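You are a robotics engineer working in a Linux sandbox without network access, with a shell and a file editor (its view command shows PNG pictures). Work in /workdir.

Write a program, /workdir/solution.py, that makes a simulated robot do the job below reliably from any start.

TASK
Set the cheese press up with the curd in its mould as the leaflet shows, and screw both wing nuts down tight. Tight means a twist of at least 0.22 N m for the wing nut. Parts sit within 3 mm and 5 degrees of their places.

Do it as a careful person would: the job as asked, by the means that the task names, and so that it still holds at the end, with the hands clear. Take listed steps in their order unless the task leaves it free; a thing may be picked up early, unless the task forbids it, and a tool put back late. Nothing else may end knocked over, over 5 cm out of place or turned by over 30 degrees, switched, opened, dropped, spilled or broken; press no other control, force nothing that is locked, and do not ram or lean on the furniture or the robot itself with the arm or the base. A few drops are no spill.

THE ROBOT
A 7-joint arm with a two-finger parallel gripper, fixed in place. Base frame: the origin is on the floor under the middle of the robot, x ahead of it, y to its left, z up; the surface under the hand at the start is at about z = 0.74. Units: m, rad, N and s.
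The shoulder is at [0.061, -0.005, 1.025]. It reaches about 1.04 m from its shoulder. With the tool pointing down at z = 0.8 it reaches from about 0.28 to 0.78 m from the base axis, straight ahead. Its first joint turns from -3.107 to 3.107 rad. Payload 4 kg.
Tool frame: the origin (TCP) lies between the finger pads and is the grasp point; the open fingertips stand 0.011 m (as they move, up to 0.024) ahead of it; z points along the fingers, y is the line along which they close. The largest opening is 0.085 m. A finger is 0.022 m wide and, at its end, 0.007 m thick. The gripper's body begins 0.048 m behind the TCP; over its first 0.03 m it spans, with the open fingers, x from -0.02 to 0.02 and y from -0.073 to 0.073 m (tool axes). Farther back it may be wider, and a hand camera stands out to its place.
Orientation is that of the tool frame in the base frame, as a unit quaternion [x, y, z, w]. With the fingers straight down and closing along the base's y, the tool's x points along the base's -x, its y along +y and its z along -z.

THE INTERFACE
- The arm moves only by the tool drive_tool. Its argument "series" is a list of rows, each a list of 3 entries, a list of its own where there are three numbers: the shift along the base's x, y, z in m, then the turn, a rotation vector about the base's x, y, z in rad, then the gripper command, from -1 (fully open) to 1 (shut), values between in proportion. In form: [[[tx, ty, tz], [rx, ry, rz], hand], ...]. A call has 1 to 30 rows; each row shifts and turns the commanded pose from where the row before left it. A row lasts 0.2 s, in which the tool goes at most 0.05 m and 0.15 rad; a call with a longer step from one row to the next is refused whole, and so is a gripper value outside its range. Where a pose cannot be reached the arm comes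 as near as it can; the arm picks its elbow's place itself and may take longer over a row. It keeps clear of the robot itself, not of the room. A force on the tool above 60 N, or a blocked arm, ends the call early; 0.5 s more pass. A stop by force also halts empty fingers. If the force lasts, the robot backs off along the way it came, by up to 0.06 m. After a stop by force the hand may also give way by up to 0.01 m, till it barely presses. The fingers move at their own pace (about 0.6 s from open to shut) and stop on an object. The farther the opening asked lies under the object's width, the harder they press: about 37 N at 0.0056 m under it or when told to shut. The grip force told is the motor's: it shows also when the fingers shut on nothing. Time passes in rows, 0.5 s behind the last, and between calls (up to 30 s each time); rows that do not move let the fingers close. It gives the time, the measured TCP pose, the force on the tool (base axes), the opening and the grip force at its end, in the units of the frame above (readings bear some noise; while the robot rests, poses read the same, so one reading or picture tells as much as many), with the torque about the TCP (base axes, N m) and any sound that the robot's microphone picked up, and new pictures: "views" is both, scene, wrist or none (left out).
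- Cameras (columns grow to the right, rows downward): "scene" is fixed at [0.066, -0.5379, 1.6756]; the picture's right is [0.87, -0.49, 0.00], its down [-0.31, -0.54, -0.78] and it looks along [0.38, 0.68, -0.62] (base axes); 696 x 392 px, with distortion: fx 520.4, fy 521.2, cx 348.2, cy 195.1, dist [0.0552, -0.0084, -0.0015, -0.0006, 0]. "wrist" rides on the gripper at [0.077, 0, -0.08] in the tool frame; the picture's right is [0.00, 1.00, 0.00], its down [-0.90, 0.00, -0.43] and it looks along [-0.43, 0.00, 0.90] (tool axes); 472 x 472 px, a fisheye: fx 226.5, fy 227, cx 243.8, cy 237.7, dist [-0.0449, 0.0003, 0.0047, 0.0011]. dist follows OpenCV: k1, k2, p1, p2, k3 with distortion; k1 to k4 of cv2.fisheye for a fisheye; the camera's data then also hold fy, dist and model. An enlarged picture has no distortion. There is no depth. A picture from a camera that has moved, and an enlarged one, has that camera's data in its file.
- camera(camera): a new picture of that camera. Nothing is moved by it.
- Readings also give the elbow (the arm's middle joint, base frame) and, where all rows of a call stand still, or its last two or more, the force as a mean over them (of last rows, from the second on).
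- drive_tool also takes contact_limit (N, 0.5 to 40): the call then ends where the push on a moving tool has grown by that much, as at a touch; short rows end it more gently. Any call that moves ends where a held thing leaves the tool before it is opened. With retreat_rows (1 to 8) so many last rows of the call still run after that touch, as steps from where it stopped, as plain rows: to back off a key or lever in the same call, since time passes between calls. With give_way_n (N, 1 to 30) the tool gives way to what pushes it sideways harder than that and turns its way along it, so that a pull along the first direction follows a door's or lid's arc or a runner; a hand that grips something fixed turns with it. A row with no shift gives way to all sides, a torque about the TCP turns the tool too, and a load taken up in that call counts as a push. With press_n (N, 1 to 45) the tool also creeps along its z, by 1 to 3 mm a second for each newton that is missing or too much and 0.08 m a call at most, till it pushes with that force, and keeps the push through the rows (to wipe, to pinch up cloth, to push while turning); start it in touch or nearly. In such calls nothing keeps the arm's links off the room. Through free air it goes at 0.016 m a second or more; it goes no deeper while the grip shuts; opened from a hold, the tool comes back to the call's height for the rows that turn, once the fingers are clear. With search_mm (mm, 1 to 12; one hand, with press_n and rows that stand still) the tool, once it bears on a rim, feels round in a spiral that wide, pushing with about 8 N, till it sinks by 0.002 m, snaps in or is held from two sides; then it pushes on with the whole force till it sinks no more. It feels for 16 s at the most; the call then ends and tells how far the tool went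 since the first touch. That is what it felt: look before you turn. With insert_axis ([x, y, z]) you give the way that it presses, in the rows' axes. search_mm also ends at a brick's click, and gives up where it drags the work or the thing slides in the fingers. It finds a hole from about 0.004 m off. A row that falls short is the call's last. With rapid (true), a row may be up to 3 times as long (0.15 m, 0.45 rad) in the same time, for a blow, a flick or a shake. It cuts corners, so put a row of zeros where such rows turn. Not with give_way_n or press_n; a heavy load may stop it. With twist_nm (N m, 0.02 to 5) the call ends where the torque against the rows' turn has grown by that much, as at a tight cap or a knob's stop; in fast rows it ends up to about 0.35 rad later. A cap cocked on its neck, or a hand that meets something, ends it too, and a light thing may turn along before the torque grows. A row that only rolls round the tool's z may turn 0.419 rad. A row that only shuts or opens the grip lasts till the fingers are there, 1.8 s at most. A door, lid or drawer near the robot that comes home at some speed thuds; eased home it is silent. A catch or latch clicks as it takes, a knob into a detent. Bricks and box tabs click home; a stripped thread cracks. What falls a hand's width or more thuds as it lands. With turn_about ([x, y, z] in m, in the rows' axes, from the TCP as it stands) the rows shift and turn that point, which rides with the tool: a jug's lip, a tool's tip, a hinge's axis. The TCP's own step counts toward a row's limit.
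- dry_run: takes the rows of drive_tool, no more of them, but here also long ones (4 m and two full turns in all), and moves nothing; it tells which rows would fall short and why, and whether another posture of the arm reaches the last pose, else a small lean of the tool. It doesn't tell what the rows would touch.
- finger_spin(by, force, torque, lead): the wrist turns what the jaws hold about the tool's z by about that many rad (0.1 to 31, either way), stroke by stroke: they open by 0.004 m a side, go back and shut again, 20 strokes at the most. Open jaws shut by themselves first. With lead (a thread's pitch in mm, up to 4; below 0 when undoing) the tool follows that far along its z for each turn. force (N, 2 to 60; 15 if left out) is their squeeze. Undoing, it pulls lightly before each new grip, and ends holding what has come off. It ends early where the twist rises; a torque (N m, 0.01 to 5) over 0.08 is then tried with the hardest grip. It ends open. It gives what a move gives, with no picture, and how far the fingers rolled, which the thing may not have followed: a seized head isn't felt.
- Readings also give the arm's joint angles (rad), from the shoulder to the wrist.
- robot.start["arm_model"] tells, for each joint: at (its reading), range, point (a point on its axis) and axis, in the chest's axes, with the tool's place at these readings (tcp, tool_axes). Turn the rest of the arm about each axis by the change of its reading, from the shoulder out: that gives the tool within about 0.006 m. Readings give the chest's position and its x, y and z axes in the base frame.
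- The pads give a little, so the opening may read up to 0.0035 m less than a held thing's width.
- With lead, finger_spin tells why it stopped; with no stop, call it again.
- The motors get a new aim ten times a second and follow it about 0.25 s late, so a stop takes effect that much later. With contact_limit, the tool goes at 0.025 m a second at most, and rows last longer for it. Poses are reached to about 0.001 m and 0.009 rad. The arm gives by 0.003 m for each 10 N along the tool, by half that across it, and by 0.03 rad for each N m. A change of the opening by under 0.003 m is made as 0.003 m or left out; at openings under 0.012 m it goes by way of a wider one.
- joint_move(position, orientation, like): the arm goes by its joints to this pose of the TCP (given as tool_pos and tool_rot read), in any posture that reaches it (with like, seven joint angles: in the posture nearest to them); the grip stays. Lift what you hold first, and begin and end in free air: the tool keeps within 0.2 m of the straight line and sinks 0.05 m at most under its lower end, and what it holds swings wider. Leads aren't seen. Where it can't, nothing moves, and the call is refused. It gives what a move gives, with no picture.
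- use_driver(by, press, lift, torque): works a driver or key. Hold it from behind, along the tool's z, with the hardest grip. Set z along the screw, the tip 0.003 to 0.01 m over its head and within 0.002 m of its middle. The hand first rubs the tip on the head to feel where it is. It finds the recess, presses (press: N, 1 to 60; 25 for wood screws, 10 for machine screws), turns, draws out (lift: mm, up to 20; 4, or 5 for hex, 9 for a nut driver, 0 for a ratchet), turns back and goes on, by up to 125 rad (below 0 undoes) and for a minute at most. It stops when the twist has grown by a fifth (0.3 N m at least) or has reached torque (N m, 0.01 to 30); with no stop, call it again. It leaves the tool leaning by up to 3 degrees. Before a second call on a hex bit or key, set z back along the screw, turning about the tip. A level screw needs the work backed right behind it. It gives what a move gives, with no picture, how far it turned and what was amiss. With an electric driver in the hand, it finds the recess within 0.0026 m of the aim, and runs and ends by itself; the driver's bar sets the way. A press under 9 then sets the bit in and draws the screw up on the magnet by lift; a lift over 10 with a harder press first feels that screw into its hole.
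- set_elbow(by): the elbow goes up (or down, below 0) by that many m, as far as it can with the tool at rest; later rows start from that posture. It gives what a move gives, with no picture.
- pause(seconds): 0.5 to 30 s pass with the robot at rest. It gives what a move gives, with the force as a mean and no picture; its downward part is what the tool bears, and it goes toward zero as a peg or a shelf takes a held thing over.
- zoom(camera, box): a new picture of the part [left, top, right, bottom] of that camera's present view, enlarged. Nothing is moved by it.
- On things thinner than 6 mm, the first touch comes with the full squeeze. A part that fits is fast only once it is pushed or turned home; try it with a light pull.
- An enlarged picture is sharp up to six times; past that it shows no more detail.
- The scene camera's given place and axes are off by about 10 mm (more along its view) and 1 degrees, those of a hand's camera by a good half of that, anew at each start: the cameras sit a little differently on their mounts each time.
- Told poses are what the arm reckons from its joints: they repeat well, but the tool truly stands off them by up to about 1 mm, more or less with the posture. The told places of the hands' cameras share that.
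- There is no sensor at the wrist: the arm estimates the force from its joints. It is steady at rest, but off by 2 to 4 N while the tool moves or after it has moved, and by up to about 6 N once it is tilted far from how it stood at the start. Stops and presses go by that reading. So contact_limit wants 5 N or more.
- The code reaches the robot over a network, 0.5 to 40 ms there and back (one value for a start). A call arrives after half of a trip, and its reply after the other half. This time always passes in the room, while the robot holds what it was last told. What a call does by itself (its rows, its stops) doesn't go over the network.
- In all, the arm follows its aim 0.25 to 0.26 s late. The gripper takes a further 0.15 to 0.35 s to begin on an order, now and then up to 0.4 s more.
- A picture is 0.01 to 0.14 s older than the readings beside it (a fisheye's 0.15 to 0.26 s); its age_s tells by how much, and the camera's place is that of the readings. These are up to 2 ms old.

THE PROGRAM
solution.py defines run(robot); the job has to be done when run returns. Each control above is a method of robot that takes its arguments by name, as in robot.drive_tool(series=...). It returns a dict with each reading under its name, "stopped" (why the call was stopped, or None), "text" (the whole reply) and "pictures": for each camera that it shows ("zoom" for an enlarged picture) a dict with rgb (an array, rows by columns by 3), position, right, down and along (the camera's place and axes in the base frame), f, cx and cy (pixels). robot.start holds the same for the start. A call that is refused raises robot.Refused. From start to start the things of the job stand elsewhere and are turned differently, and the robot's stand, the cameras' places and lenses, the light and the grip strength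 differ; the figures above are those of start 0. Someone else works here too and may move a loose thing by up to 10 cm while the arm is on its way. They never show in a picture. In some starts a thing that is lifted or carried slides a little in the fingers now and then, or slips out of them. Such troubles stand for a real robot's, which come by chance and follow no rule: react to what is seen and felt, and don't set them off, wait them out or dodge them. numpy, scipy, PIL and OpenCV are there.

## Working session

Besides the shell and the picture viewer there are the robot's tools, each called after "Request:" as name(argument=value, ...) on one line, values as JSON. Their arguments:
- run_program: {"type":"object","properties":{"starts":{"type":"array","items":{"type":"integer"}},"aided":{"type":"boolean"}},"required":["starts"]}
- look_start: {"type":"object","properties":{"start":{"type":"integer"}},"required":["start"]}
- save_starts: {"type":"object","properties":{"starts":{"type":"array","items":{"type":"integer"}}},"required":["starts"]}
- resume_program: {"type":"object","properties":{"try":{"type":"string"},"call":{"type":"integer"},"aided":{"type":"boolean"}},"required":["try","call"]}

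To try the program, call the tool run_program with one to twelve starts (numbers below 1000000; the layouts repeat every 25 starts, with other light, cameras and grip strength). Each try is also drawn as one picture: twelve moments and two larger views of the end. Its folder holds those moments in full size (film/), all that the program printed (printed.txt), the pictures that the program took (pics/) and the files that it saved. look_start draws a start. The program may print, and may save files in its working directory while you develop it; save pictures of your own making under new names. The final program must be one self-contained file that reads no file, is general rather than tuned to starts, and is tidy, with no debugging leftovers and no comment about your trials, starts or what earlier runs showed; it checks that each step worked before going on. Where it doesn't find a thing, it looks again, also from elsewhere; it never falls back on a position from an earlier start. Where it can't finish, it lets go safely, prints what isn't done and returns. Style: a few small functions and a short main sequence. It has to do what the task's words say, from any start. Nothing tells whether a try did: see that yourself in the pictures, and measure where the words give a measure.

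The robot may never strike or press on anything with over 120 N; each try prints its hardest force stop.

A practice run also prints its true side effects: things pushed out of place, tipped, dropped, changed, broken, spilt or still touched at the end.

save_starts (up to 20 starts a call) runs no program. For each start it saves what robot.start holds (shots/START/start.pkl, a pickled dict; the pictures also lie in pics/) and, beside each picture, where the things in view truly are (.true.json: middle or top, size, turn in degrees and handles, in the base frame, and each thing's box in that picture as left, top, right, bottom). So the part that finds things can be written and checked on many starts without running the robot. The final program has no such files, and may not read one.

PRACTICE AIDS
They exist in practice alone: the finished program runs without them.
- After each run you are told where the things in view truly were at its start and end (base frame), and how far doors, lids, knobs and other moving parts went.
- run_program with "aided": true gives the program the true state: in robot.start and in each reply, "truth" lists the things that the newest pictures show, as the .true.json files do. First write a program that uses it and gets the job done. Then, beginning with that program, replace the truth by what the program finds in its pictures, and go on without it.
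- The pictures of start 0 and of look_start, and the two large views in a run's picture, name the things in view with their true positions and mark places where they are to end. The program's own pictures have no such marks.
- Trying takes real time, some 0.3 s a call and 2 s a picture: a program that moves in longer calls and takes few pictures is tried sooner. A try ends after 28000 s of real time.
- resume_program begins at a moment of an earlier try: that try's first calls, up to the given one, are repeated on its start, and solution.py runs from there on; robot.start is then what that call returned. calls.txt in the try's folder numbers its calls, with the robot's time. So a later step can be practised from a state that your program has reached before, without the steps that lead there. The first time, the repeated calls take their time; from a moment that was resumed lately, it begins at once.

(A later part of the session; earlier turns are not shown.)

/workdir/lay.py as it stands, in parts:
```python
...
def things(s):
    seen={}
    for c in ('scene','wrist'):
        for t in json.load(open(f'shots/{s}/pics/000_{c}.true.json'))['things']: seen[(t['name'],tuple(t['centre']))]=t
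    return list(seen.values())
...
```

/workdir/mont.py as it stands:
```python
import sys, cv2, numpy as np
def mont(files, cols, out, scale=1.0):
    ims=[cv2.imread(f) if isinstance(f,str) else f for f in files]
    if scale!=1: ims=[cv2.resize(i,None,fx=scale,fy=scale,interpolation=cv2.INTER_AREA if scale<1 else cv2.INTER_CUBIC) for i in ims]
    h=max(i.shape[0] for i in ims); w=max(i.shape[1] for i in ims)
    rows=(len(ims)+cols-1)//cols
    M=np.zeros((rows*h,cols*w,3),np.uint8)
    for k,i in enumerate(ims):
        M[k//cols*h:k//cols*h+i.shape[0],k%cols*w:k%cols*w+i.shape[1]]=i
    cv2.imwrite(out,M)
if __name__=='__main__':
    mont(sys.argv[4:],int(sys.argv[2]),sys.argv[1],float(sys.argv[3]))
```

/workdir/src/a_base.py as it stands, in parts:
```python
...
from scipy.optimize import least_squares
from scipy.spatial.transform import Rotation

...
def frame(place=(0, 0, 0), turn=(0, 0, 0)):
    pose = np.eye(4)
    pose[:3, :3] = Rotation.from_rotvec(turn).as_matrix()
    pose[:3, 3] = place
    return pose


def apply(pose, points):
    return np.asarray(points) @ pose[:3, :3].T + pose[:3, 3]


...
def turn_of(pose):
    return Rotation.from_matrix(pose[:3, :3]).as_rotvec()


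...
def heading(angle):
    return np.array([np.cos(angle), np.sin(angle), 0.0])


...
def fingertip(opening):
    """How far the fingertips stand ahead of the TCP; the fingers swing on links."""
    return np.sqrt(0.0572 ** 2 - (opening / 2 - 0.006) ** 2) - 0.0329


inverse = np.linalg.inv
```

View /workdir/pics/m.png

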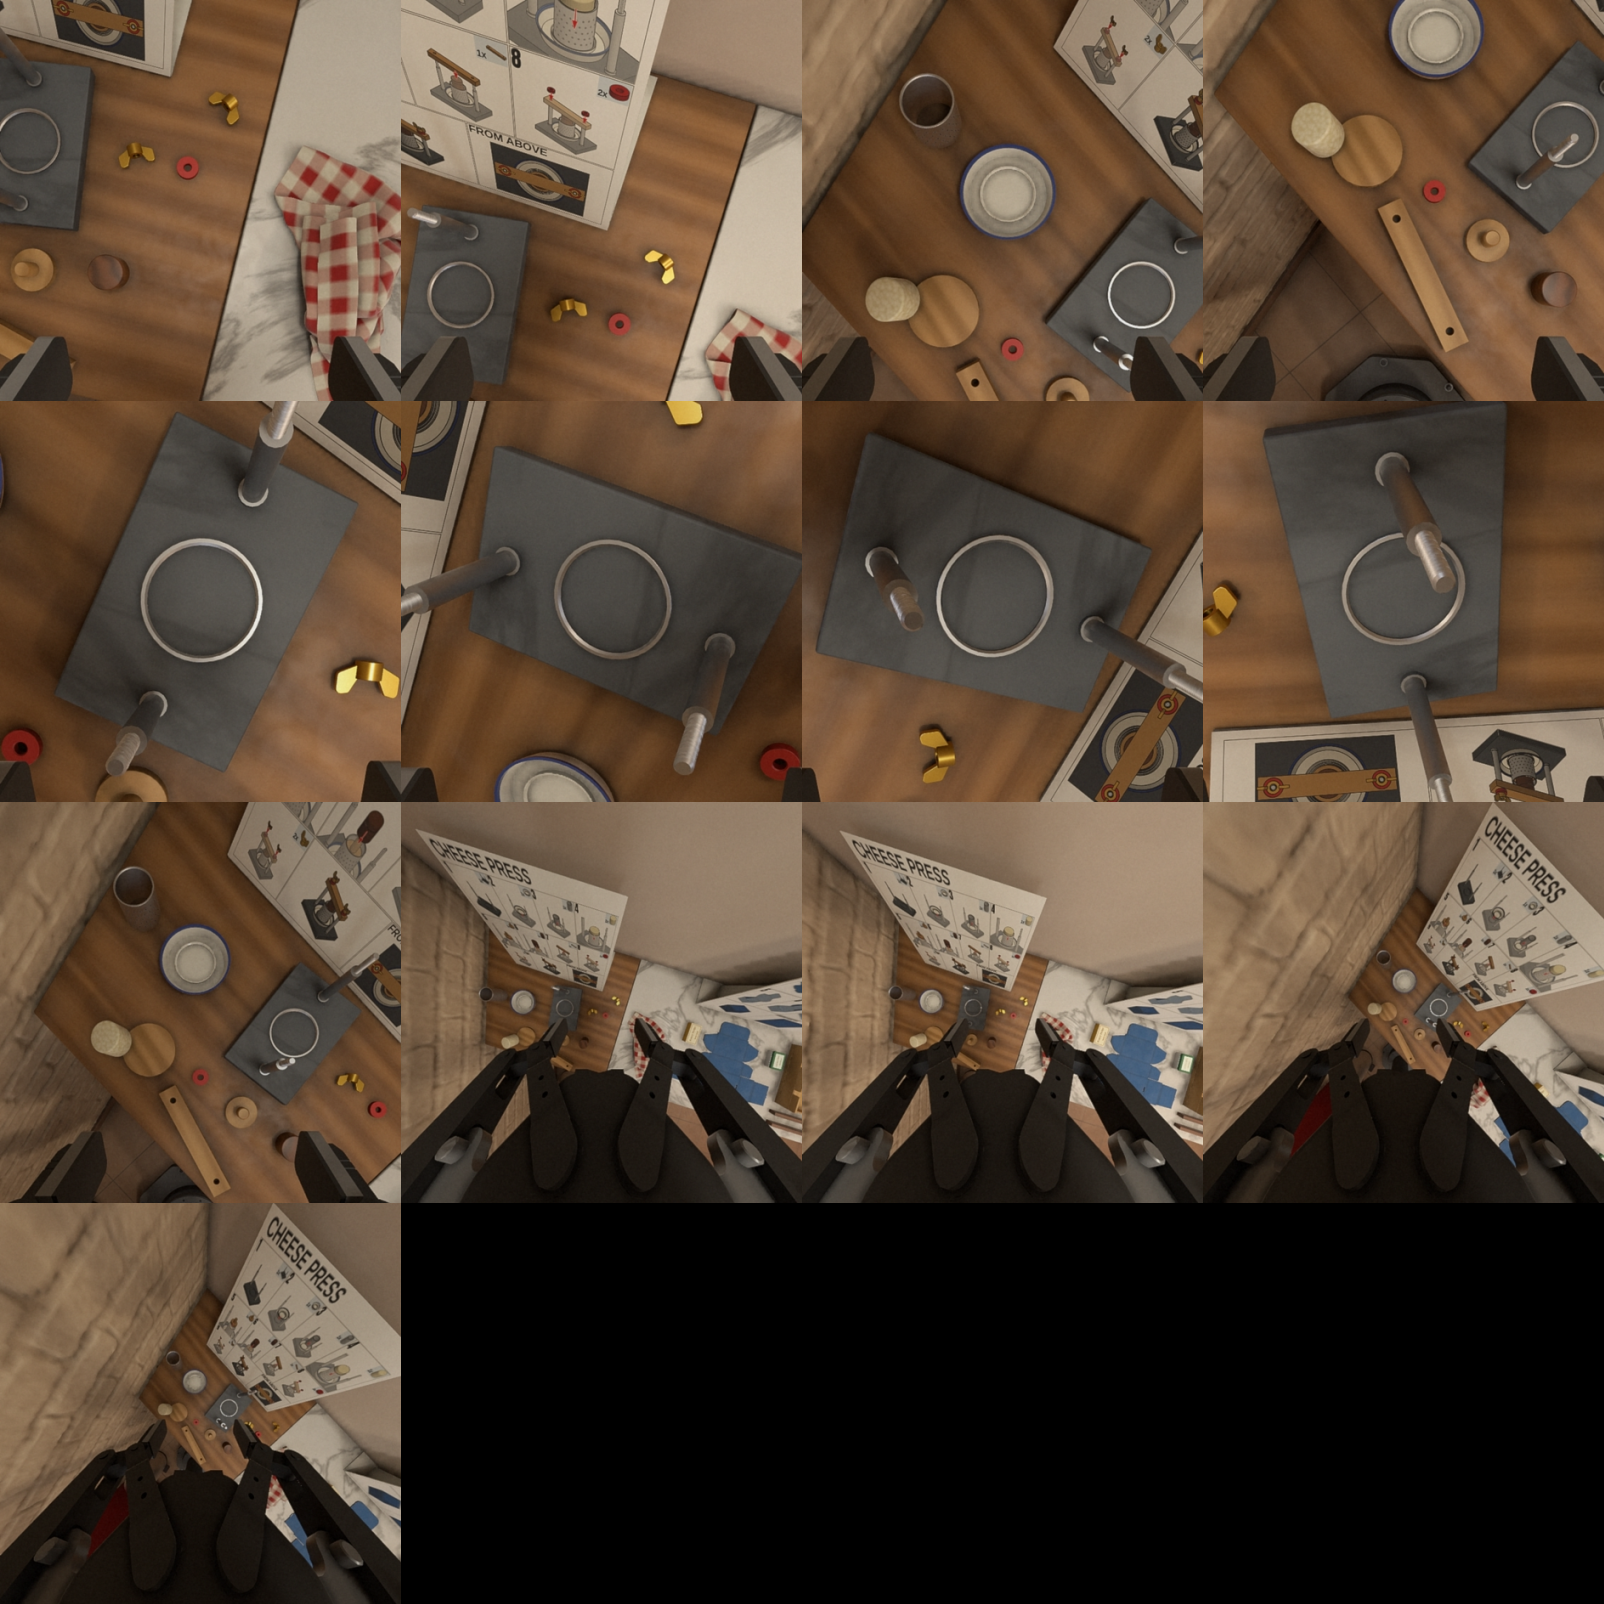

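```bash
cd /workdir && cat > src/c_shapes.py <<'E'


# ---------------------------------------------------------------- shapes

def segment(start, end):
    """Points along a straight edge, each with the edge's direction."""
    way = np.subtract(end, start)
    count = int(np.clip(np.linalg.norm(way) / 0.002, 3, 30))
    return np.c_[start + np.outer((np.arange(count) + 0.5) / count, way), np.tile(way / np.linalg.norm(way), (count, 1))]


def circle(radius, height, x=0.0):
    angles = np.linspace(0, 2 * np.pi, int(np.clip(radius * 3200, 20, 80)), endpoint=False)
    cos, sin = np.cos(angles), np.sin(angles)
    return np.c_[x + radius * cos, radius * sin, np.full(len(cos), height), -sin, cos, 0 * cos]


class Tube:
    """An upright cylinder, hollow where it has a bore."""

    def __init__(self, radius, low, high, bore=0.0, x=0.0):
        self.radius, self.low, self.high, self.bore, self.x = radius, low, high, bore, x

    def distance(self, points):
        out, up = np.hypot(points[..., 0] - self.x, points[..., 1]), points[..., 2]
        wall = np.maximum(out - self.radius, self.bore - out) if self.bore else out - self.radius
        return np.maximum(wall, np.maximum(self.low - up, up - self.high))

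    def edges(self, eye):
        """Its rims, and its two flanks as seen from the eye."""
        rims = [circle(radius, height, self.x) for radius in (self.radius, self.bore) if radius
                for height in (self.low, self.high)]
        toward = np.arctan2(eye[1], eye[0] - self.x)
        aside = np.arccos(min(1.0, self.radius / np.hypot(eye[1], eye[0] - self.x)))
        feet = [self.x * X + self.radius * heading(toward + side * aside) for side in (-1, 1)]
        return np.vstack(rims + [segment(foot + self.low * Z, foot + self.high * Z) for foot in feet])


class Prism:
    """A convex outline, drawn out between two levels of a frame of its own."""

    def __init__(self, outline, low, high, pose=np.eye(4)):
        self.rings = [apply(pose, np.c_[outline, np.full(len(outline), level)]) for level in (low, high)]
        self.faces = np.unique(ConvexHull(np.vstack(self.rings)).equations.round(6), axis=0)

    def distance(self, points):
        return (points @ self.faces[:, :3].T + self.faces[:, 3]).max(axis=-1)

    def edges(self, eye):
        sides = [segment(ring[k - 1], ring[k]) for ring in self.rings for k in range(len(ring))]
        return np.vstack(sides + [segment(*ends) for ends in zip(*self.rings)])


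def block(xs, ys, zs):
    return Prism([(xs[0], ys[0]), (xs[1], ys[0]), (xs[1], ys[1]), (xs[0], ys[1])], *zs)


def distance(shape, pose, points):
    """How far the points lie outside a shape that stands at that pose."""
    local = apply(inverse(pose), points)
    return np.min([solid.distance(local) for solid in shape], axis=0)


def hand_shape(opening):
    half, tip = opening / 2, fingertip(opening)
    fingers = [solid for side in (-1, 1) for solid in (
        block((-0.011, 0.011), (side * half, side * (half + 0.008)), (tip - 0.038, tip)),
        block((-0.008, 0.008), (side * half, side * (half + 0.016)), (tip - 0.038, tip - 0.008)),
        Prism([(side * half, tip - 0.036), (side * (half + 0.024), tip - 0.036), (side * 0.073, -0.06),
               (side * 0.06, -0.085), (side * 0.005, -0.085)], -0.02, 0.02, frame(turn=np.ones(3) * 2 * np.pi / 3 ** 1.5)))]
    return fingers + [block((-0.038, 0.038), (-0.04, 0.04), (-0.085, -0.06))]


WRIST = [block((-0.043, 0.043), (-0.046, 0.046), (-0.36, -0.08)),
         block((0.04, 0.106), (-0.019, 0.019), (-0.12, -0.071)),
         block((-0.066, -0.035), (-0.023, 0.023), (-0.13, -0.085)),
         block((0.03, 0.081), (-0.049, 0.049), (-0.186, -0.14))]

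POST_X, POST_TOP = 0.0726, 0.152
WING = np.array([(0.0087, 0.0035), (0.0207, 0.0095), (0.0207, 0.022), (0.0125, 0.023), (0.008, 0.012)])
SHAPES = {
    "base": [block((-0.095, 0.095), (-0.062, 0.062), (0.004, 0.022)), Tube(0.0379, 0.022, 0.025, bore=0.0355)]
    + [Tube(radius, low, high, x=x) for x in (-POST_X, POST_X)
       for radius, low, high in ((0.007, 0.022, 0.115), (0.004, 0.115, POST_TOP))],
    "dish": [Tube(0.054, 0.016, 0.022, bore=0.051), Tube(0.031, 0.004, 0.01, bore=0.0295), Tube(0.034, 0, 0.007)],
    "mould": [Tube(0.0285, 0, 0.06, bore=0.0265)],
    "curd": [Tube(0.0243, 0, 0.038)],
    "follower": [Tube(0.0255, 0, 0.012), Tube(0.009, 0.012, 0.036)],
    "pusher": [Tube(0.02, 0, 0.036)],
    "bar": [block((-0.092, 0.092), (-0.015, 0.015), (0, 0.018))] + [Tube(0.00465, 0, 0.018, x=x) for x in (-POST_X, POST_X)],
    "washer": [Tube(0.0125, 0, 0.008, bore=0.0046)],
    "nut": [Tube(0.00875, 0, 0.012, bore=0.004)]
    + [Prism(WING * (side, 1), -0.002, 0.002, frame(turn=np.pi / 2 * X)) for side in (-1, 1)],
    "board": [Tube(0.043, 0, 0.008)],
}
E
sed -i 's/^from scipy.spatial.transform/from scipy.spatial import ConvexHull\nfrom scipy.spatial.transform/' src/a_base.py
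git mv 2>/dev/null; mv src/c_view.py src/d_view.py
cat > src/e_fit.py <<'E'


# ---------------------------------------------------------------- fitting shapes to pictures

def visible_edges(shape, pose, view, others=()):
    """The shape's edge points, in its own frame, that neither it, the hand nor the others hide."""
    eye = view.camera[:3, 3]
    edges = np.vstack([solid.edges(apply(inverse(pose), eye)) for solid in shape])
    edges = edges[view.holds(view.pixels(apply(pose, edges[:, :3])))]
    points = apply(pose, edges[:, :3])
    ways = (eye - points) / np.linalg.norm(eye - points, axis=1, keepdims=True)
    rays = points[:, None] + ways[:, None] * np.arange(0.001, 0.13, 0.0015)[:, None]
    free = distance(shape, pose, rays).min(axis=1) > -0.0002
    for other, place in others:
        free &= distance(other, place, rays[:, ::2]).min(axis=1) > 0
    return edges[free & ~view.behind_hand(points)]


def drawn(edges, pose, view):
    """Where edge points fall in the picture, the directions across them, and their pixels to the metre."""
    points = apply(pose, edges[:, :3])
    pixels = view.pixels(points)
    along = view.pixels(apply(pose, edges[:, :3] + 1e-4 * edges[:, 3:])) - pixels
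    across = along[:, ::-1] * [1, -1] / (np.linalg.norm(along, axis=1, keepdims=True) + 1e-9)
    return pixels, across, view.focal / apply(inverse(view.camera), points)[:, 2]


def nearest_edges(edges, pose, view, reach):
    """For each edge point: the picture's edge next to it, the direction across, and how much it counts."""
    pixels, across, scale = drawn(edges, pose, view)
    steps = np.linspace(-1.5, 1.5, 31)
    spans = across * np.maximum(reach * scale, 1.2)[:, None]
    profile = view.contrast(pixels[:, None] + spans[:, None] * steps[:, None], across[:, None])
    left, middle, right = profile[:, :-2], profile[:, 1:-1], profile[:, 2:]
    merit = np.sqrt(middle) * np.exp(-steps[1:-1] ** 2) * (middle > left) * (middle >= right)
    best = np.arange(len(edges)), merit.argmax(axis=1)
    fine = 0.05 * (left[best] - right[best]) / np.minimum(left[best] - 2 * middle[best] + right[best], -1e-6)
    found = pixels + spans * (steps[1:-1][best[1]] + np.clip(fine, -0.05, 0.05))[:, None]
    return found, across, (merit[best] > 0) * middle[best] / (middle[best] + FAINT) / scale


def adjust(shape, place, views, spread, reaches, others=()):
    """Finds the small changes, each of about its spread, that lay the shape's edges on those seen.

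    place(changes) gives the shape's pose, and may also move the views' cameras.
    """
    spread = np.asarray(spread, float)
    changes = np.zeros(len(spread))
    for reach in reaches:
        pose = place(changes * spread)
        edges = [visible_edges(shape, pose, view, others) for view in views]
        seen = [nearest_edges(some, pose, view, reach) for some, view in zip(edges, views)]

        def misfit(trial):
            pose = place(trial * spread)
            gaps = np.concatenate([((view.pixels(apply(pose, some[:, :3])) - found) * across).sum(axis=1) * weight
                                   for view, some, (found, across, weight) in zip(views, edges, seen)])
            soft = reach / 3
            return np.r_[np.sign(gaps) * np.sqrt(np.log1p((gaps / soft) ** 2)) * 0.5, trial]

        changes = least_squares(misfit, changes, diff_step=None, max_nfev=12).x
    return place(changes * spread)


def nudged(pose, changes, axes=np.eye(3)):
    """The pose after a shift and a turn about its own origin, both given in those axes."""
    return frame(pose[:3, 3] + axes @ changes[:3], axes @ changes[3:6]) @ frame(-pose[:3, 3]) @ pose


def agreement(shape, pose, views, others=(), shifts=np.zeros((1, 3))):
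    """For each shift of the shape: how well its edges show in the pictures, from 0 to 1."""
    total, count = np.zeros(len(shifts)), 0
    for view in views:
        edges = visible_edges(shape, pose, view, others)
        across = drawn(edges, pose, view)[1]
        pixels = view.pixels(apply(pose, edges[:, :3]) + shifts[:, None])
        crossing, running = view.contrast(pixels, across) ** 2, view.contrast(pixels, across[:, ::-1] * [1, -1]) ** 2
        total += ((crossing - running) / (crossing + running + FAINT ** 2)).sum(axis=1)
        count += len(edges)
    return total / max(count, 30)
E
cat > src/d_view.py <<'E'


# ---------------------------------------------------------------- pictures

MOUNT = frame([0.0769, 0, -0.081], -0.4451 * Y) @ frame(turn=np.pi / 2 * Z)
FAINT = 0.02


def sample(image, pixels):
    flat = np.clip(pixels, -9, 9999).astype(np.float32).reshape(-1, pixels.shape[-2], 2)
    if not flat.size:
        return np.zeros(pixels.shape[:-1] + image.shape[2:])
    return cv2.remap(image, flat, None, cv2.INTER_LINEAR).reshape(pixels.shape[:-1] + image.shape[2:])


class View:
    """An enlarged picture of the hand camera, with the hand's pose and opening at that moment."""

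    def __init__(self, picture, mount, opening):
        axes = np.array([picture["right"], picture["down"], picture["along"]]).T
        self.tool = frame(picture["position"], Rotation.from_matrix(axes).as_rotvec()) @ inverse(MOUNT)
        self.camera = self.tool @ mount
        self.focal, self.centre = picture["f"], np.array([picture["cx"], picture["cy"]])
        self.tone = np.log(cv2.GaussianBlur(picture["rgb"].astype(np.float32), (0, 0), 0.9) + 25)
        self.slopes = [cv2.Sobel(self.tone, -1, *order, scale=1 / 8) for order in ((1, 0), (0, 1))]
        self.hand = np.zeros(self.tone.shape[:2], np.float32)
        for solid in hand_shape(opening):
            corners = apply(self.tool, np.vstack(solid.rings))
            cv2.fillConvexPoly(self.hand, cv2.convexHull(self.pixels(corners).astype(np.int32)), 1)
        self.hand = cv2.dilate(self.hand, np.ones((7, 7)))
        self.opening = opening
        self.raw = picture

    def pixels(self, points):
        rays = (points - self.camera[:3, 3]) @ self.camera[:3, :3]
        return self.focal * rays[..., :2] / np.maximum(rays[..., 2:], 0.005) + self.centre

    def holds(self, pixels):
        return ((pixels > 3) & (pixels < np.array(self.tone.shape[1::-1]) - 4)).all(axis=-1)

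    def behind_hand(self, points):
        return sample(self.hand, self.pixels(points)) > 0

    def contrast(self, pixels, across):
        """How fast the colour changes at those pixels in those directions."""
        return np.linalg.norm(sample(self.slopes[0], pixels) * across[..., :1] + sample(self.slopes[1], pixels) * across[..., 1:], axis=-1)


class Eye:
    """The hand camera, with its true place on the hand once that is measured."""

    def __init__(self, robot, arm):
        self.robot, self.arm = robot, arm
        self.lens = robot.start["pictures"]["wrist"]
        self.mount = MOUNT

    def zoom(self, middle, half):
        """An enlarged picture of a square that is given by the slopes of its rays."""
        corners = np.clip(middle + half * np.array([[-1, -1], [1, -1], [1, 1], [-1, 1]]), -2, 2)
        lens = np.array([[self.lens["f"], 0, self.lens["cx"]], [0, self.lens["fy"], self.lens["cy"]], [0, 0, 1]])
        u, v = cv2.fisheye.distortPoints(corners[None].astype(float), lens, np.array(self.lens["dist"]))[0].T
        box = np.clip([max(u[0], u[3]), max(v[0], v[1]), min(u[1], u[2]), min(v[2], v[3])], 0, len(self.lens["rgb"]) - 1)
        picture = self.robot.zoom(camera="wrist", box=[int(edge) for edge in box])["pictures"]["zoom"]
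        return View(picture, self.mount, self.arm.reading["width"])

    def look(self, point, radius):
        """An enlarged picture of a ball of that radius round the point."""
        ray = apply(inverse(self.arm.pose @ self.mount), point)
        return self.zoom(ray[:2] / ray[2], max(0.15, radius * np.linalg.norm(ray) / ray[2] ** 2))
E
cat > lib.py <<'E'
import glob,pickle,time,sys,os
for _f in sorted(glob.glob('/workdir/src/[a-y]_*.py')): exec(compile(open(_f).read(),_f,'exec'))
from mont import mont
np.set_printoptions(precision=2,suppress=True,linewidth=170)
NAMES={'press base':'base','whey dish':'dish','cheese mould':'mould','curd':'curd','follower disc':'follower','pusher block':'pusher','press bar':'bar','thick washer':'washer','wing nut':'nut','curd board':'board'}
HEIGHT={'base':.152,'dish':.022,'mould':.06,'curd':.038,'follower':.036,'pusher':.036,'bar':.018,'washer':.008,'board':.008}
def true_poses(truth):
    out=[]
    for t in truth:
        k=NAMES.get(t['name'])
        if not k: continue
        c=np.array(t['centre']); yaw=np.radians(t['yaw'])
        if k=='nut': P=frame(c,yaw*Z)@frame(turn=np.pi/2*X)@frame(-.0115*Z)
        else: P=frame(c-HEIGHT[k]/2*Z,yaw*Z)
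        out.append((k,P))
    return out
def load(s):
    L=pickle.load(open(f'/workdir/data/{s}.pkl','rb'))
    import lay
    T=true_poses(L['truth'])
    if not any(k=='board' for k,_ in T):
        T+=[x for x in true_poses(lay.things(s%25)) if x[0]=='board']
    return L,T
def overlay(view,items,others=(),scale=1,crop=None):
    im=view.raw['rgb'][...,::-1].copy()
    if scale!=1: im=cv2.resize(im,None,fx=scale,fy=scale,interpolation=cv2.INTER_CUBIC)
    for shape,pose in items:
        e=visible_edges(shape,pose,view,others)
        for u in view.pixels(apply(pose,e[:,:3])): cv2.circle(im,tuple(int(round(((a+.5)*scale-.5)*16)) for a in u),12,(0,255,0),-1,cv2.LINE_AA,4)
    return im
E
cat > t9.py <<'E'
from lib import *
L,T=load(27); print([t for t in L['truth'] if t['name'] in('press base','curd')])
def calib(views,base,shape):
    def place(c):
        m=nudged(MOUNT,c[3:])
        for v in views: v.camera=v.tool@m
        place.m=c[3:]
        return nudged(base,np.r_[c[:2],0,0,0,c[2]])
    return adjust(shape,place,views,[.01,.01,.05]+[.005]*3+[.01]*3,(.008,.005,.003,.0015,.0008,.0006)),place.m
ims=[]
for s in range(25,38):
    L,T=load(s); B=dict(T)['base']; t=time.time()
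    V=[View(p,MOUNT,.085) for p in L['base']+L['survey']]
    P,m=calib(V,B,SHAPES['base'])
    print(s,(P[:3,3]-B[:3,3])*1e3,turn_of(P@inverse(B))*1e3,m*1e3,[round(agreement(SHAPES['base'],P,[v])[0],2) for v in V],round(time.time()-t,1))
    if s in(27,): ims+=[overlay(v,[(SHAPES['base'],P)],scale=1.6) for v in V[:4]]
mont(ims,2,'pics/m.png')
E
python3 t9.py
```

```text
[{'name': 'press base', 'centre': [0.578, 0.336, 0.816], 'size': [0.19, 0.124, 0.152], 'yaw': -172.0, 'tilt': 0, 'foot_top_z': [0.74, 0.892]}, {'name': 'curd', 'centre': [0.367, 0.524, 0.764], 'size': [0.049, 0.049, 0.038], 'yaw': 9.0, 'tilt': 15, 'foot_top_z': [0.737, 0.791]}]
25 [0.13 0.17 0.  ] [  0.     0.   -10.95] [ -5.14  -1.5    1.79   9.33  -1.49 -23.47] [np.float64(0.81), np.float64(0.72), np.float64(0.84), np.float64(0.75), np.float64(0.75), np.float64(0.79), np.float64(0.58), np.float64(0.5)] 1.1
26 [ 0.72 -0.42  0.  ] [ 0.    0.   14.55] [-5.37 -0.59 -5.17 -6.99 -2.42 -8.09] [np.float64(0.73), np.float64(0.76), np.float64(0.78), np.float64(0.77), np.float64(0.79), np.float64(0.82), np.float64(0.47), np.float64(0.85)] 1.1
27 [-0.25  2.16  0.  ] [ 0.   0.  -3.7] [ 2.84  2.88 -4.89 11.99 -3.43  3.17] [np.float64(0.67), np.float64(0.76), np.float64(0.72), np.float64(0.75), np.float64(0.87), np.float64(0.56), np.float64(0.72), np.float64(0.81)] 1.1
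28 [-0.02  1.23  0.  ] [0.   0.   3.36] [-1.73 -1.8   5.1  -4.55 -8.87  0.31] [np.float64(0.81), np.float64(0.84), np.float64(0.76), np.float64(0.83), np.float64(0.76), np.float64(0.78), np.float64(0.74), np.float64(0.86)] 1.0
29 [0.96 0.36 0.  ] [0.   0.   4.29] [-4.83  9.51 11.43  9.12  2.   -0.38] [np.float64(0.84), np.float64(0.85), np.float64(0.83), np.float64(0.84), np.float64(0.82), np.float64(0.56), np.float64(0.77), np.float64(0.81)] 1.0
30 [1.58 0.47 0.  ] [ 0.    0.   -8.93] [  6.17  -2.24 -10.98  15.12  -2.78  -6.14] [np.float64(0.79), np.float64(0.77), np.float64(0.65), np.float64(0.83), np.float64(0.79), np.float64(0.83), np.float64(0.83), np.float64(0.85)] 1.1
31 [-0.07  1.11  0.  ] [ 0.    0.   -5.54] [-4.72 -1.31  2.9   4.49  4.21  7.89] [np.float64(0.81), np.float64(0.79), np.float64(0.73), np.float64(0.8), np.float64(0.77), np.float64(0.8), np.float64(0.81), np.float64(0.84)] 1.1
32 [ 1.01 -0.7   0.  ] [ 0.    0.   -9.62] [ 0.56 -3.71  2.16  1.89  4.48 -0.58] [np.float64(0.83), np.float64(0.79), np.float64(0.48), np.float64(0.82), np.float64(0.81), np.float64(0.77), np.float64(0.8), np.float64(0.85)] 1.2
33 [ 0.37 -0.34  0.  ] [ 0.    0.   -9.62] [  4.62   2.1  -10.26  -4.56  -3.21   8.1 ] [np.float64(0.43), np.float64(0.52), np.float64(0.82), np.float64(0.73), np.float64(0.76), np.float64(0.8), np.float64(0.84), np.float64(0.87)] 1.2
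34 [-0.21  0.52  0.  ] [ 0.    0.   -9.31] [ 0.59 -3.32 -1.36 11.31  4.98  6.16] [np.float64(0.8), np.float64(0.82), np.float64(0.77), np.float64(0.77), np.float64(0.79), np.float64(0.77), np.float64(0.77), np.float64(0.83)] 1.2
35 [0.26 1.01 0.  ] [0.   0.   0.42] [-7.47 -2.19 -8.19 -0.79 11.05 -3.11] [np.float64(0.85), np.float64(0.85), np.float64(0.78), np.float64(0.8), np.float64(0.71), np.float64(0.75), np.float64(0.81), np.float64(0.87)] 1.2
36 [0.08 0.36 0.  ] [ 0.    0.   -7.78] [ -4.22  -2.24  -2.7    1.73  -1.74 -16.29] [np.float64(0.58), np.float64(0.8), np.float64(0.69), np.float64(0.75), np.float64(0.52), np.float64(0.65), np.float64(0.7), np.float64(0.78)] 1.2
37 [0.24 0.84 0.  ] [0.   0.   5.04] [  4.96  -0.26  -3.47  10.62  -0.53 -10.01] [np.float64(0.6), np.float64(0.87), np.float64(0.85), np.float64(0.81), np.float64(0.79), np.float64(0.81), np.float64(0.83), np.float64(0.76)] 1.2
```

View /workdir/pics/m.png

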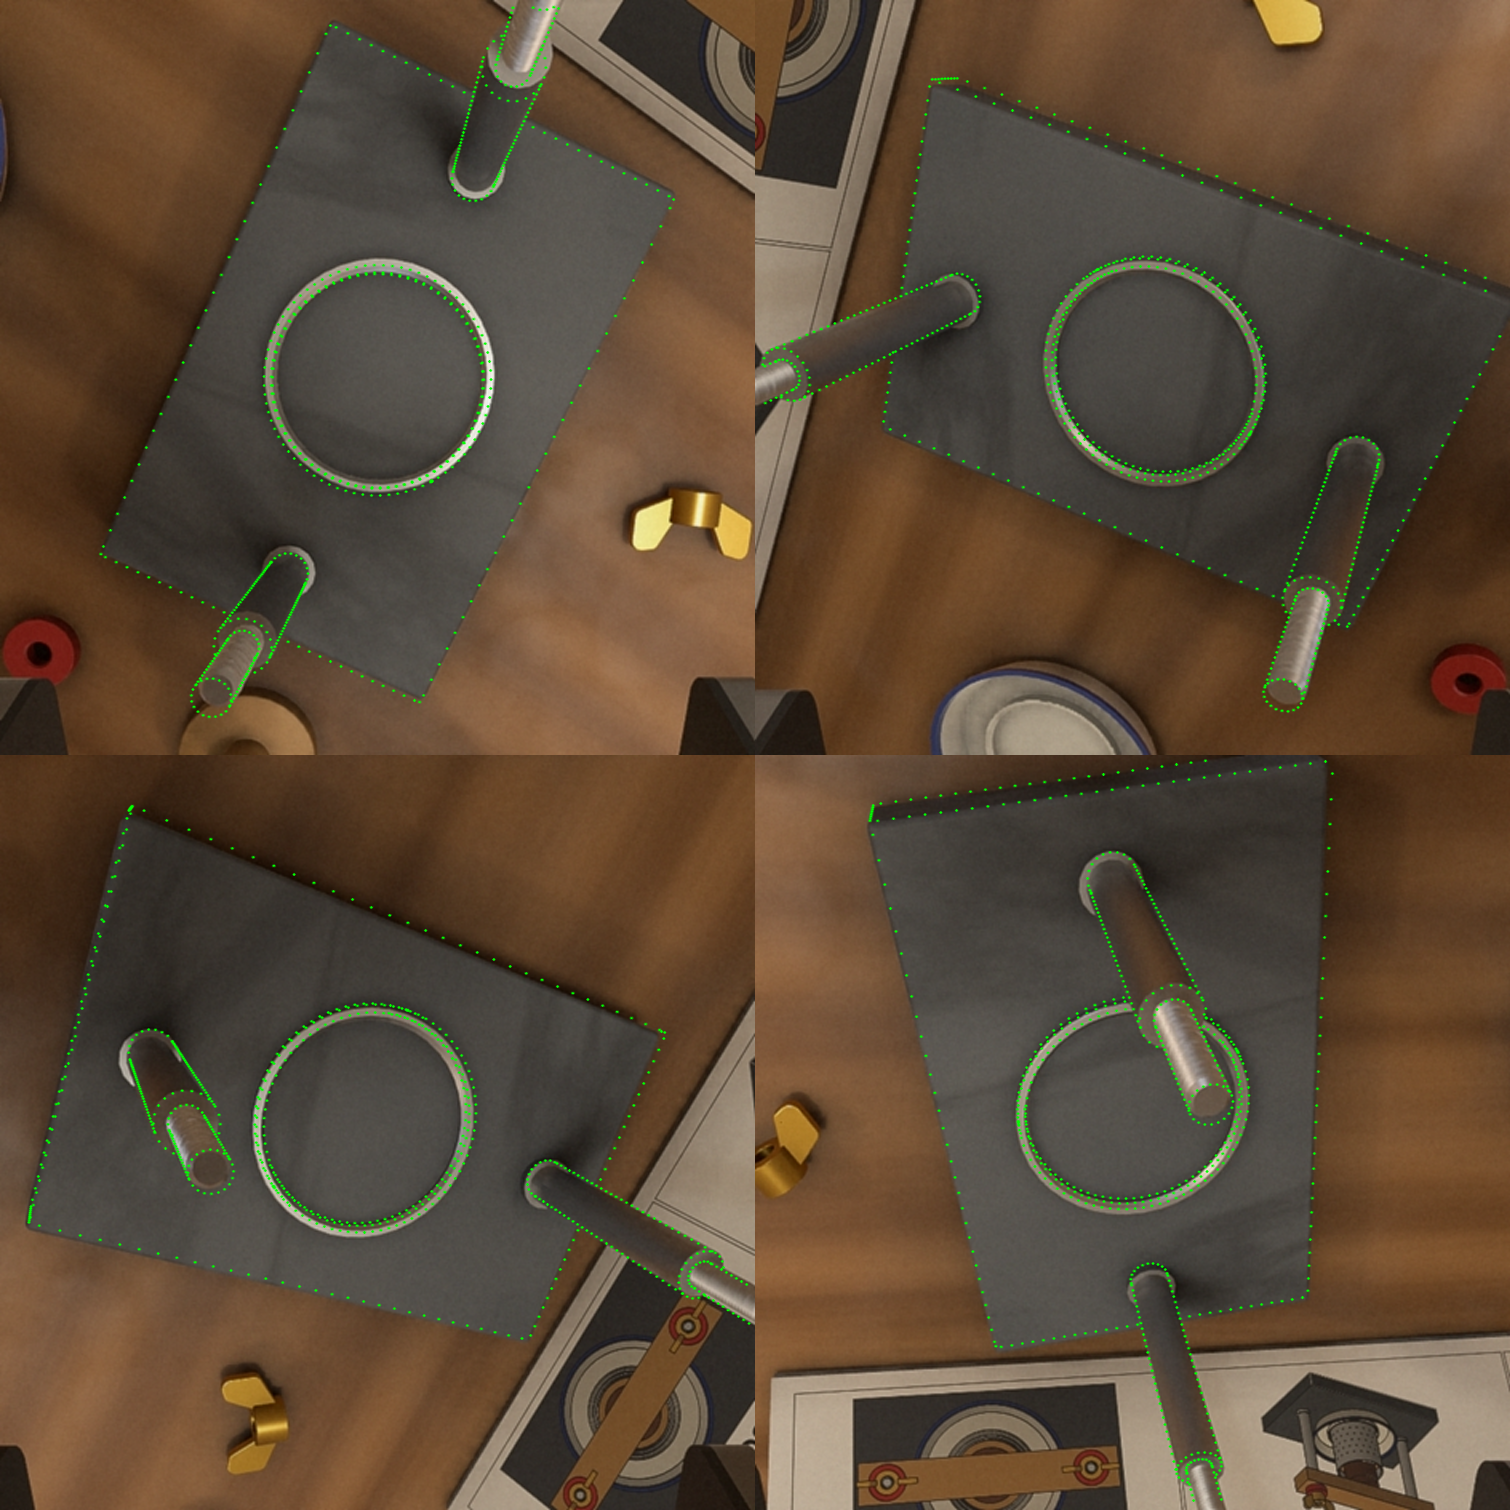

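```bash
cd /workdir && python3 - <<'E'
s=open('src/e_fit.py').read()
a=s.index('def nearest_edges'); b=s.index('def nudged')
s=s[:a]+'''def nearest_edges(edges, pose, view, reach):
    """For each edge point: the picture's edge next to it, the direction across, and how much it counts."""
    pixels, across, scale = drawn(edges, pose, view)
    steps = np.linspace(-2.5, 2.5, 51)
    spans = across * np.maximum(reach * scale, 1.0)[:, None]
    profile = view.contrast(pixels[:, None] + spans[:, None] * steps[:, None], across[:, None])
    profile = np.sqrt(ndimage.gaussian_filter1d(profile ** 2, 4, axis=1))
    left, middle, right = profile[:, :-2], profile[:, 1:-1], profile[:, 2:]
    merit = middle * np.exp(-steps[1:-1] ** 2) * (middle > left) * (middle >= right)
    best = np.arange(len(edges)), merit.argmax(axis=1)
    fine = 0.05 * (left[best] - right[best]) / np.minimum(left[best] - 2 * middle[best] + right[best], -1e-9)
    found = pixels + spans * (steps[1:-1][best[1]] + np.clip(fine, -0.05, 0.05))[:, None]
    return found, across / np.linalg.norm(spans, axis=1, keepdims=True), merit[best] / (merit[best] + FAINT)


def adjust(shape, place, views, spread, reaches, others=()):
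    """Finds the small changes, each of about its spread, that lay the shape's edges on those seen.

    place(changes) gives the shape's pose, and may also move the views' cameras.
    """
    spread = np.asarray(spread, float)
    changes = np.zeros(len(spread))
    for reach in reaches:
        pose = place(changes * spread)
        edges = [visible_edges(shape, pose, view, others) for view in views]

        def pixels(trial):
            pose = place(trial * spread)
            return np.vstack([view.pixels(apply(pose, some[:, :3])) for view, some in zip(views, edges)])

        for _ in range(4):
            slopes = np.array([pixels(changes + step) for step in 0.01 * np.eye(len(spread))])
            now, pose = pixels(changes), place(changes * spread)
            seen = [nearest_edges(some, pose, view, reach) for some, view in zip(edges, views)]
            found, across, weight = (np.concatenate(column) for column in zip(*seen))
            gaps, slopes = ((found - now) * across).sum(axis=1), ((slopes - now) / 0.01 * across).sum(axis=2)
            weight = weight / (1 + (gaps / 0.6) ** 2)
            changes += np.linalg.solve(slopes * weight @ slopes.T + np.eye(len(spread)), slopes @ (weight * gaps) - changes)
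    return place(changes * spread)


'''+s[b:]
open('src/e_fit.py','w').write(s)
s=open('src/c_shapes.py').read()
s=s.replace("((0.007, 0.022, 0.115),","((0.0085, 0.022, 0.024), (0.007, 0.024, 0.115),")
open('src/c_shapes.py','w').write(s)
E
cat > t9.py <<'E'
from lib import *
def calib(views,base,shape):
    def place(c):
        m=nudged(MOUNT,c[3:])
        for v in views: v.camera=v.tool@m
        place.m=c[3:]
        return nudged(base,np.r_[c[:2],0,0,0,c[2]])
    return adjust(shape,place,views,[.01,.01,.05]+[.006]*3+[.012]*3,(.012,.007,.004,.002,.001,.0006)),place.m
if __name__=='__main__':
  ims=[]; R={}; D=[]
  for s in range(25,38):
    L,T=load(s); B=dict(T)['base']; t=time.time()
    V=[View(p,MOUNT,.085) for p in L['base']+L['survey']]
    P,m=calib(V,B,SHAPES['base']); R[s]=P,nudged(MOUNT,m)
    print(s,(P[:2,3]-B[:2,3])*1e3,round(turn_of(P@inverse(B))[2]*1e3),m*1e3,np.array([agreement(SHAPES['base'],P,[v])[0] for v in V]),round(time.time()-t,1))
    D.append((P,V[:4]))
    if s in(27,): ims+=[overlay(v,[(SHAPES['base'],P)],scale=1.6) for v in V[:4]]
  pickle.dump(R,open('data/cal.pkl','wb'))
  mont(ims,2,'pics/m.png')
E
python3 t9.py
```

```text
25 [0.3  0.28] -15 [ -3.24  -2.56   2.35   4.51  -8.37 -20.42] [0.8  0.78 0.84 0.7  0.56 0.79 0.73 0.38] 1.5
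26 [ 0.81 -0.38] 14 [-4.89 -0.54 -5.21 -7.6  -4.1  -6.62] [0.73 0.74 0.76 0.76 0.79 0.82 0.49 0.75] 1.4
27 [0.43 2.27] -4 [ 2.26  2.16 -4.71  9.92 -0.91  2.74] [0.72 0.75 0.64 0.76 0.84 0.55 0.69 0.8 ] 1.4
28 [0.04 1.18] 3 [-1.65 -1.8   5.21 -4.6  -9.04  0.58] [0.79 0.81 0.77 0.81 0.76 0.76 0.71 0.82] 1.4
29 [1.05 0.35] 7 [-4.57  9.21 11.74  8.5   0.8  -1.54] [0.83 0.83 0.81 0.83 0.8  0.63 0.73 0.81] 1.4
30 [1.68 0.3 ] -10 [  6.55  -2.19 -10.98  14.93  -3.65  -6.26] [0.81 0.77 0.67 0.78 0.79 0.82 0.79 0.83] 1.4
31 [0.02 1.07] -6 [-4.44 -1.38  2.8   4.22  3.78  8.17] [0.81 0.77 0.75 0.8  0.75 0.79 0.79 0.82] 1.5
32 [ 1.06 -0.66] -10 [ 0.55 -3.74  2.2   1.87  4.59 -0.47] [0.83 0.77 0.47 0.82 0.8  0.78 0.73 0.84] 1.6
33 [ 0.98 -0.27] -8 [  3.13   2.08 -10.22  -5.21   1.3    8.48] [0.6  0.45 0.76 0.76 0.76 0.79 0.82 0.84] 1.5
34 [-0.21  0.48] -10 [ 0.71 -3.35 -1.35 11.32  4.66  6.36] [0.8  0.82 0.77 0.77 0.78 0.76 0.71 0.81] 1.6
35 [0.19 1.05] 0 [-7.84 -1.95 -8.36 -0.18 12.23 -2.63] [0.84 0.83 0.79 0.76 0.71 0.75 0.77 0.84] 1.7
36 [0.22 0.62] -4 [ -1.54  -3.77  -1.89  -3.2  -11.51 -18.43] [0.53 0.75 0.71 0.75 0.42 0.73 0.77 0.74] 1.7
37 [0.3  0.83] 5 [ 4.95 -0.17 -3.22 10.88 -0.7  -9.45] [0.61 0.86 0.85 0.81 0.79 0.81 0.79 0.77] 1.8
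```

```bash
cd /workdir && cat > t10.py <<'E'
from lib import *
R=pickle.load(open('data/cal.pkl','rb'))
for s in range(25,38):
    L,T=load(s); P,m=R[s]; o=[]
    for p in L['base']+L['survey']:
        v=View(p,m,.085)
        Q=adjust(SHAPES['base'],lambda c:nudged(P,c),[v],[.003]*3+[1e-5,1e-5,.02],(.003,.002,.001,.0006))
        o.append('%4.1f,%4.1f,%4.1f,%3.0f|'%(*(Q[:3,3]-P[:3,3])*1e3,turn_of(Q@inverse(P))[2]*1e3))
    print(s,''.join(o),[p['age_s'] for p in L['base']])
E
python3 t10.py
```

```text
25  0.3, 0.4, 1.6, -1|-0.5, 0.0, 0.7, -7| 0.0, 0.0, 0.3, -0|-0.5,-0.5, 1.3, 12| 0.6,-1.9,-1.9, -1|-0.9, 1.0,-3.6,  5| 0.1, 1.4, 0.4, 13|-2.1,-6.2,-3.1,  7| [0.225, 0.224, 0.235, 0.236]
26  0.6, 0.7, 2.0, -6|-0.4,-0.4,-0.9, -0| 0.0,-0.6,-0.8,  8| 0.1, 0.2, 1.0,  9|-0.6,-0.4, 0.6, -5|-0.1, 1.8,-2.6, -2| 0.6, 4.3, 1.5, 11| 1.0,-0.9,-1.9,  2| [0.249, 0.244, 0.245, 0.259]
27  1.2, 0.3, 1.6,  3|-0.8, 0.4, 0.9,  6|-1.1,-1.3, 0.4,  7|-1.0,-0.6, 2.1,  4| 0.4, 0.5,-2.9, -5| 3.6, 0.5, 1.3,  1| 1.6,-2.3,-0.1,  6| 0.9, 0.2,-0.8, -4| [0.225, 0.215, 0.216, 0.197]
28  0.2, 0.2,-0.5,  3|-0.1,-0.2,-0.1, -4| 0.1,-0.8,-1.2,  1| 0.3, 0.3,-0.8,  1|-0.2, 1.6,-1.9,  4|-0.3, 0.2,-0.6,  1| 0.4,-0.0, 1.1,  5| 0.6,-0.2,-0.9,  0| [0.158, 0.183, 0.171, 0.164]
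29  0.2,-0.2, 1.6, -1|-0.1, 0.1, 0.2, -5|-0.1, 0.4, 0.6,  6| 0.2,-0.4,-0.9,  9|-0.5, 0.0,-0.2, -7| 2.3, 0.6,-2.0, -4|-0.8, 0.4, 0.9,  2| 0.1,-0.5, 1.9, -1| [0.216, 0.213, 0.237, 0.222]
30 -0.2,-0.5,-0.7, -1| 0.3, 0.1, 0.1, -1| 0.2,-1.6, 0.4,  3|-0.0, 0.5,-0.7,  7| 1.0, 1.0,-2.3, -2|-0.4, 0.9,-1.1, -2| 0.4,-0.4, 1.0,  4| 0.4, 0.8,-1.8, -2| [0.233, 0.23, 0.239, 0.233]
31  0.1, 0.1,-0.4, -0|-0.3, 0.2,-0.7, -0| 0.3,-0.7,-0.8,  0| 0.1, 0.4,-0.9, -7| 1.1, 1.1,-1.4, -4|-0.7, 1.0,-1.8,  5| 0.9,-0.7,-0.0,  6| 0.5, 0.6,-0.3,  7| [0.191, 0.207, 0.184, 0.208]
32 -0.2, 0.2,-0.1,  0| 0.0,-0.4,-1.1, -4| 0.9, 2.3,-0.5,  7| 0.6, 0.3,-0.6,  2| 0.6, 0.9,-1.6,  0|-0.3, 0.1,-0.2,  2| 0.6, 0.1, 0.5,  5| 0.4,-0.3,-0.5,  0| [0.185, 0.175, 0.182, 0.17]
33  1.2, 1.3,-0.8, -1|-2.6, 0.8,-1.5, -8|-0.6,-0.4,-1.0,  1| 1.1, 0.1,-1.0, 19|-1.1,-2.3, 2.3, -1|-0.3, 1.3,-2.7, -2| 0.5,-0.2,-0.6, -1| 0.5, 0.0,-0.7,  2| [0.222, 0.21, 0.218, 0.225]
34  0.2,-0.1,-0.4,  1|-0.1, 0.0,-0.7, -1|-0.5, 0.1,-0.9, -0| 0.3,-0.5,-0.3,  5| 0.9,-0.3,-1.0, -2| 1.1, 0.2,-1.4,  2|-1.2,-1.2,-0.3,  2| 0.0,-1.1,-1.5, -2| [0.185, 0.166, 0.178, 0.177]
35  0.0, 0.1, 0.9, -1|-0.1, 0.0,-0.4, -2|-0.3, 0.2,-0.4,  8| 0.8,-0.3, 0.3,  4| 0.5,-1.3,-2.4, -3| 0.0,-0.0, 0.7, -5| 0.0,-0.1, 0.7,  5| 0.3,-0.1,-1.2, -2| [0.192, 0.208, 0.202, 0.205]
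36  2.8,-1.6, 1.3, -4|-0.5,-0.4, 2.2,-15|-1.3,-0.7, 2.7,  8|-1.3,-0.5, 1.7, 12| 2.0,-5.4,-0.3,  3|-0.3, 1.7,-0.2, 10| 0.0, 1.4, 3.2,  7|-0.2,-1.6,-0.4,-16| [0.253, 0.255, 0.253, 0.241]
37  1.8, 0.2, 0.5,  1|-0.2,-0.1,-0.6, -2| 0.1,-0.0,-0.9, -0| 0.3,-0.0, 0.1,  1| 1.2, 0.7,-1.5,  1|-0.5, 0.9,-1.1, -0| 0.4,-0.3, 0.3,  2| 1.0, 0.7,-2.8, -4| [0.172, 0.171, 0.165, 0.174]
```

```bash
cd /workdir && cat > t11.py <<'E'
from lib import *
R=pickle.load(open('data/cal.pkl','rb'))
def rays(view,pixels):
    return np.c_[(pixels-view.centre)/view.focal,np.ones(len(pixels))]@view.camera[:3,:3].T
def stereo(a,b):
    g=[cv2.normalize(v.tone.mean(axis=2),None,0,255,cv2.NORM_MINMAX).astype(np.uint8) for v in (a,b)]
    p=cv2.goodFeaturesToTrack(g[0],3000,.002,4,mask=(a.hand==0).astype(np.uint8))
    q,_,_=cv2.calcOpticalFlowPyrLK(g[0],g[1],p,None,winSize=(13,13),maxLevel=3)
    r,_,_=cv2.calcOpticalFlowPyrLK(g[1],g[0],q,None,winSize=(13,13),maxLevel=3)
    p,q,r=p[:,0],q[:,0],r[:,0]
    u,w=rays(a,p),rays(b,q); n=np.cross(u,w); base=b.camera[:3,3]-a.camera[:3,3]
    t=(np.cross(base,w)*n).sum(1)/(n*n).sum(1)
    P=a.camera[:3,3]+u*t[:,None]
    ok=(np.linalg.norm(p-r,axis=1)<.3)&(np.linalg.norm(b.pixels(P)-q,axis=1)<.7)&(t>.12)&~b.behind_hand(P)
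    return P[ok]
ims=[]
for s in (27,28,31,34,35,37):
    L,T=load(s); B,m=R[s]
    V=[View(p,m,.085) for p in L['wide']]
    P=np.vstack([stereo(V[0],V[1]),stereo(V[2],V[3])])
    im=np.zeros((500,500,3),np.uint8); c=B[:2,3]
    def px(p): return (int(250-(p[1]-c[1])*500),int(250-(p[0]-c[0])*500))
    col=cv2.applyColorMap(np.clip((P[:,2]-.72)/.33*255,0,255).astype(np.uint8)[None],cv2.COLORMAP_JET)[0]
    for p,k in zip(P,col): cv2.circle(im,px(p),1,[int(x) for x in k],-1)
    for k,Q in T: cv2.putText(im,k[0],px(Q[:3,3]),0,.5,(255,255,255))
    ims.append(im); print(s,len(P))
mont(ims,3,'pics/m.png')
E
python3 t11.py
```

```text
27 1079
28 821
31 1440
34 1257
35 878
37 1075
```

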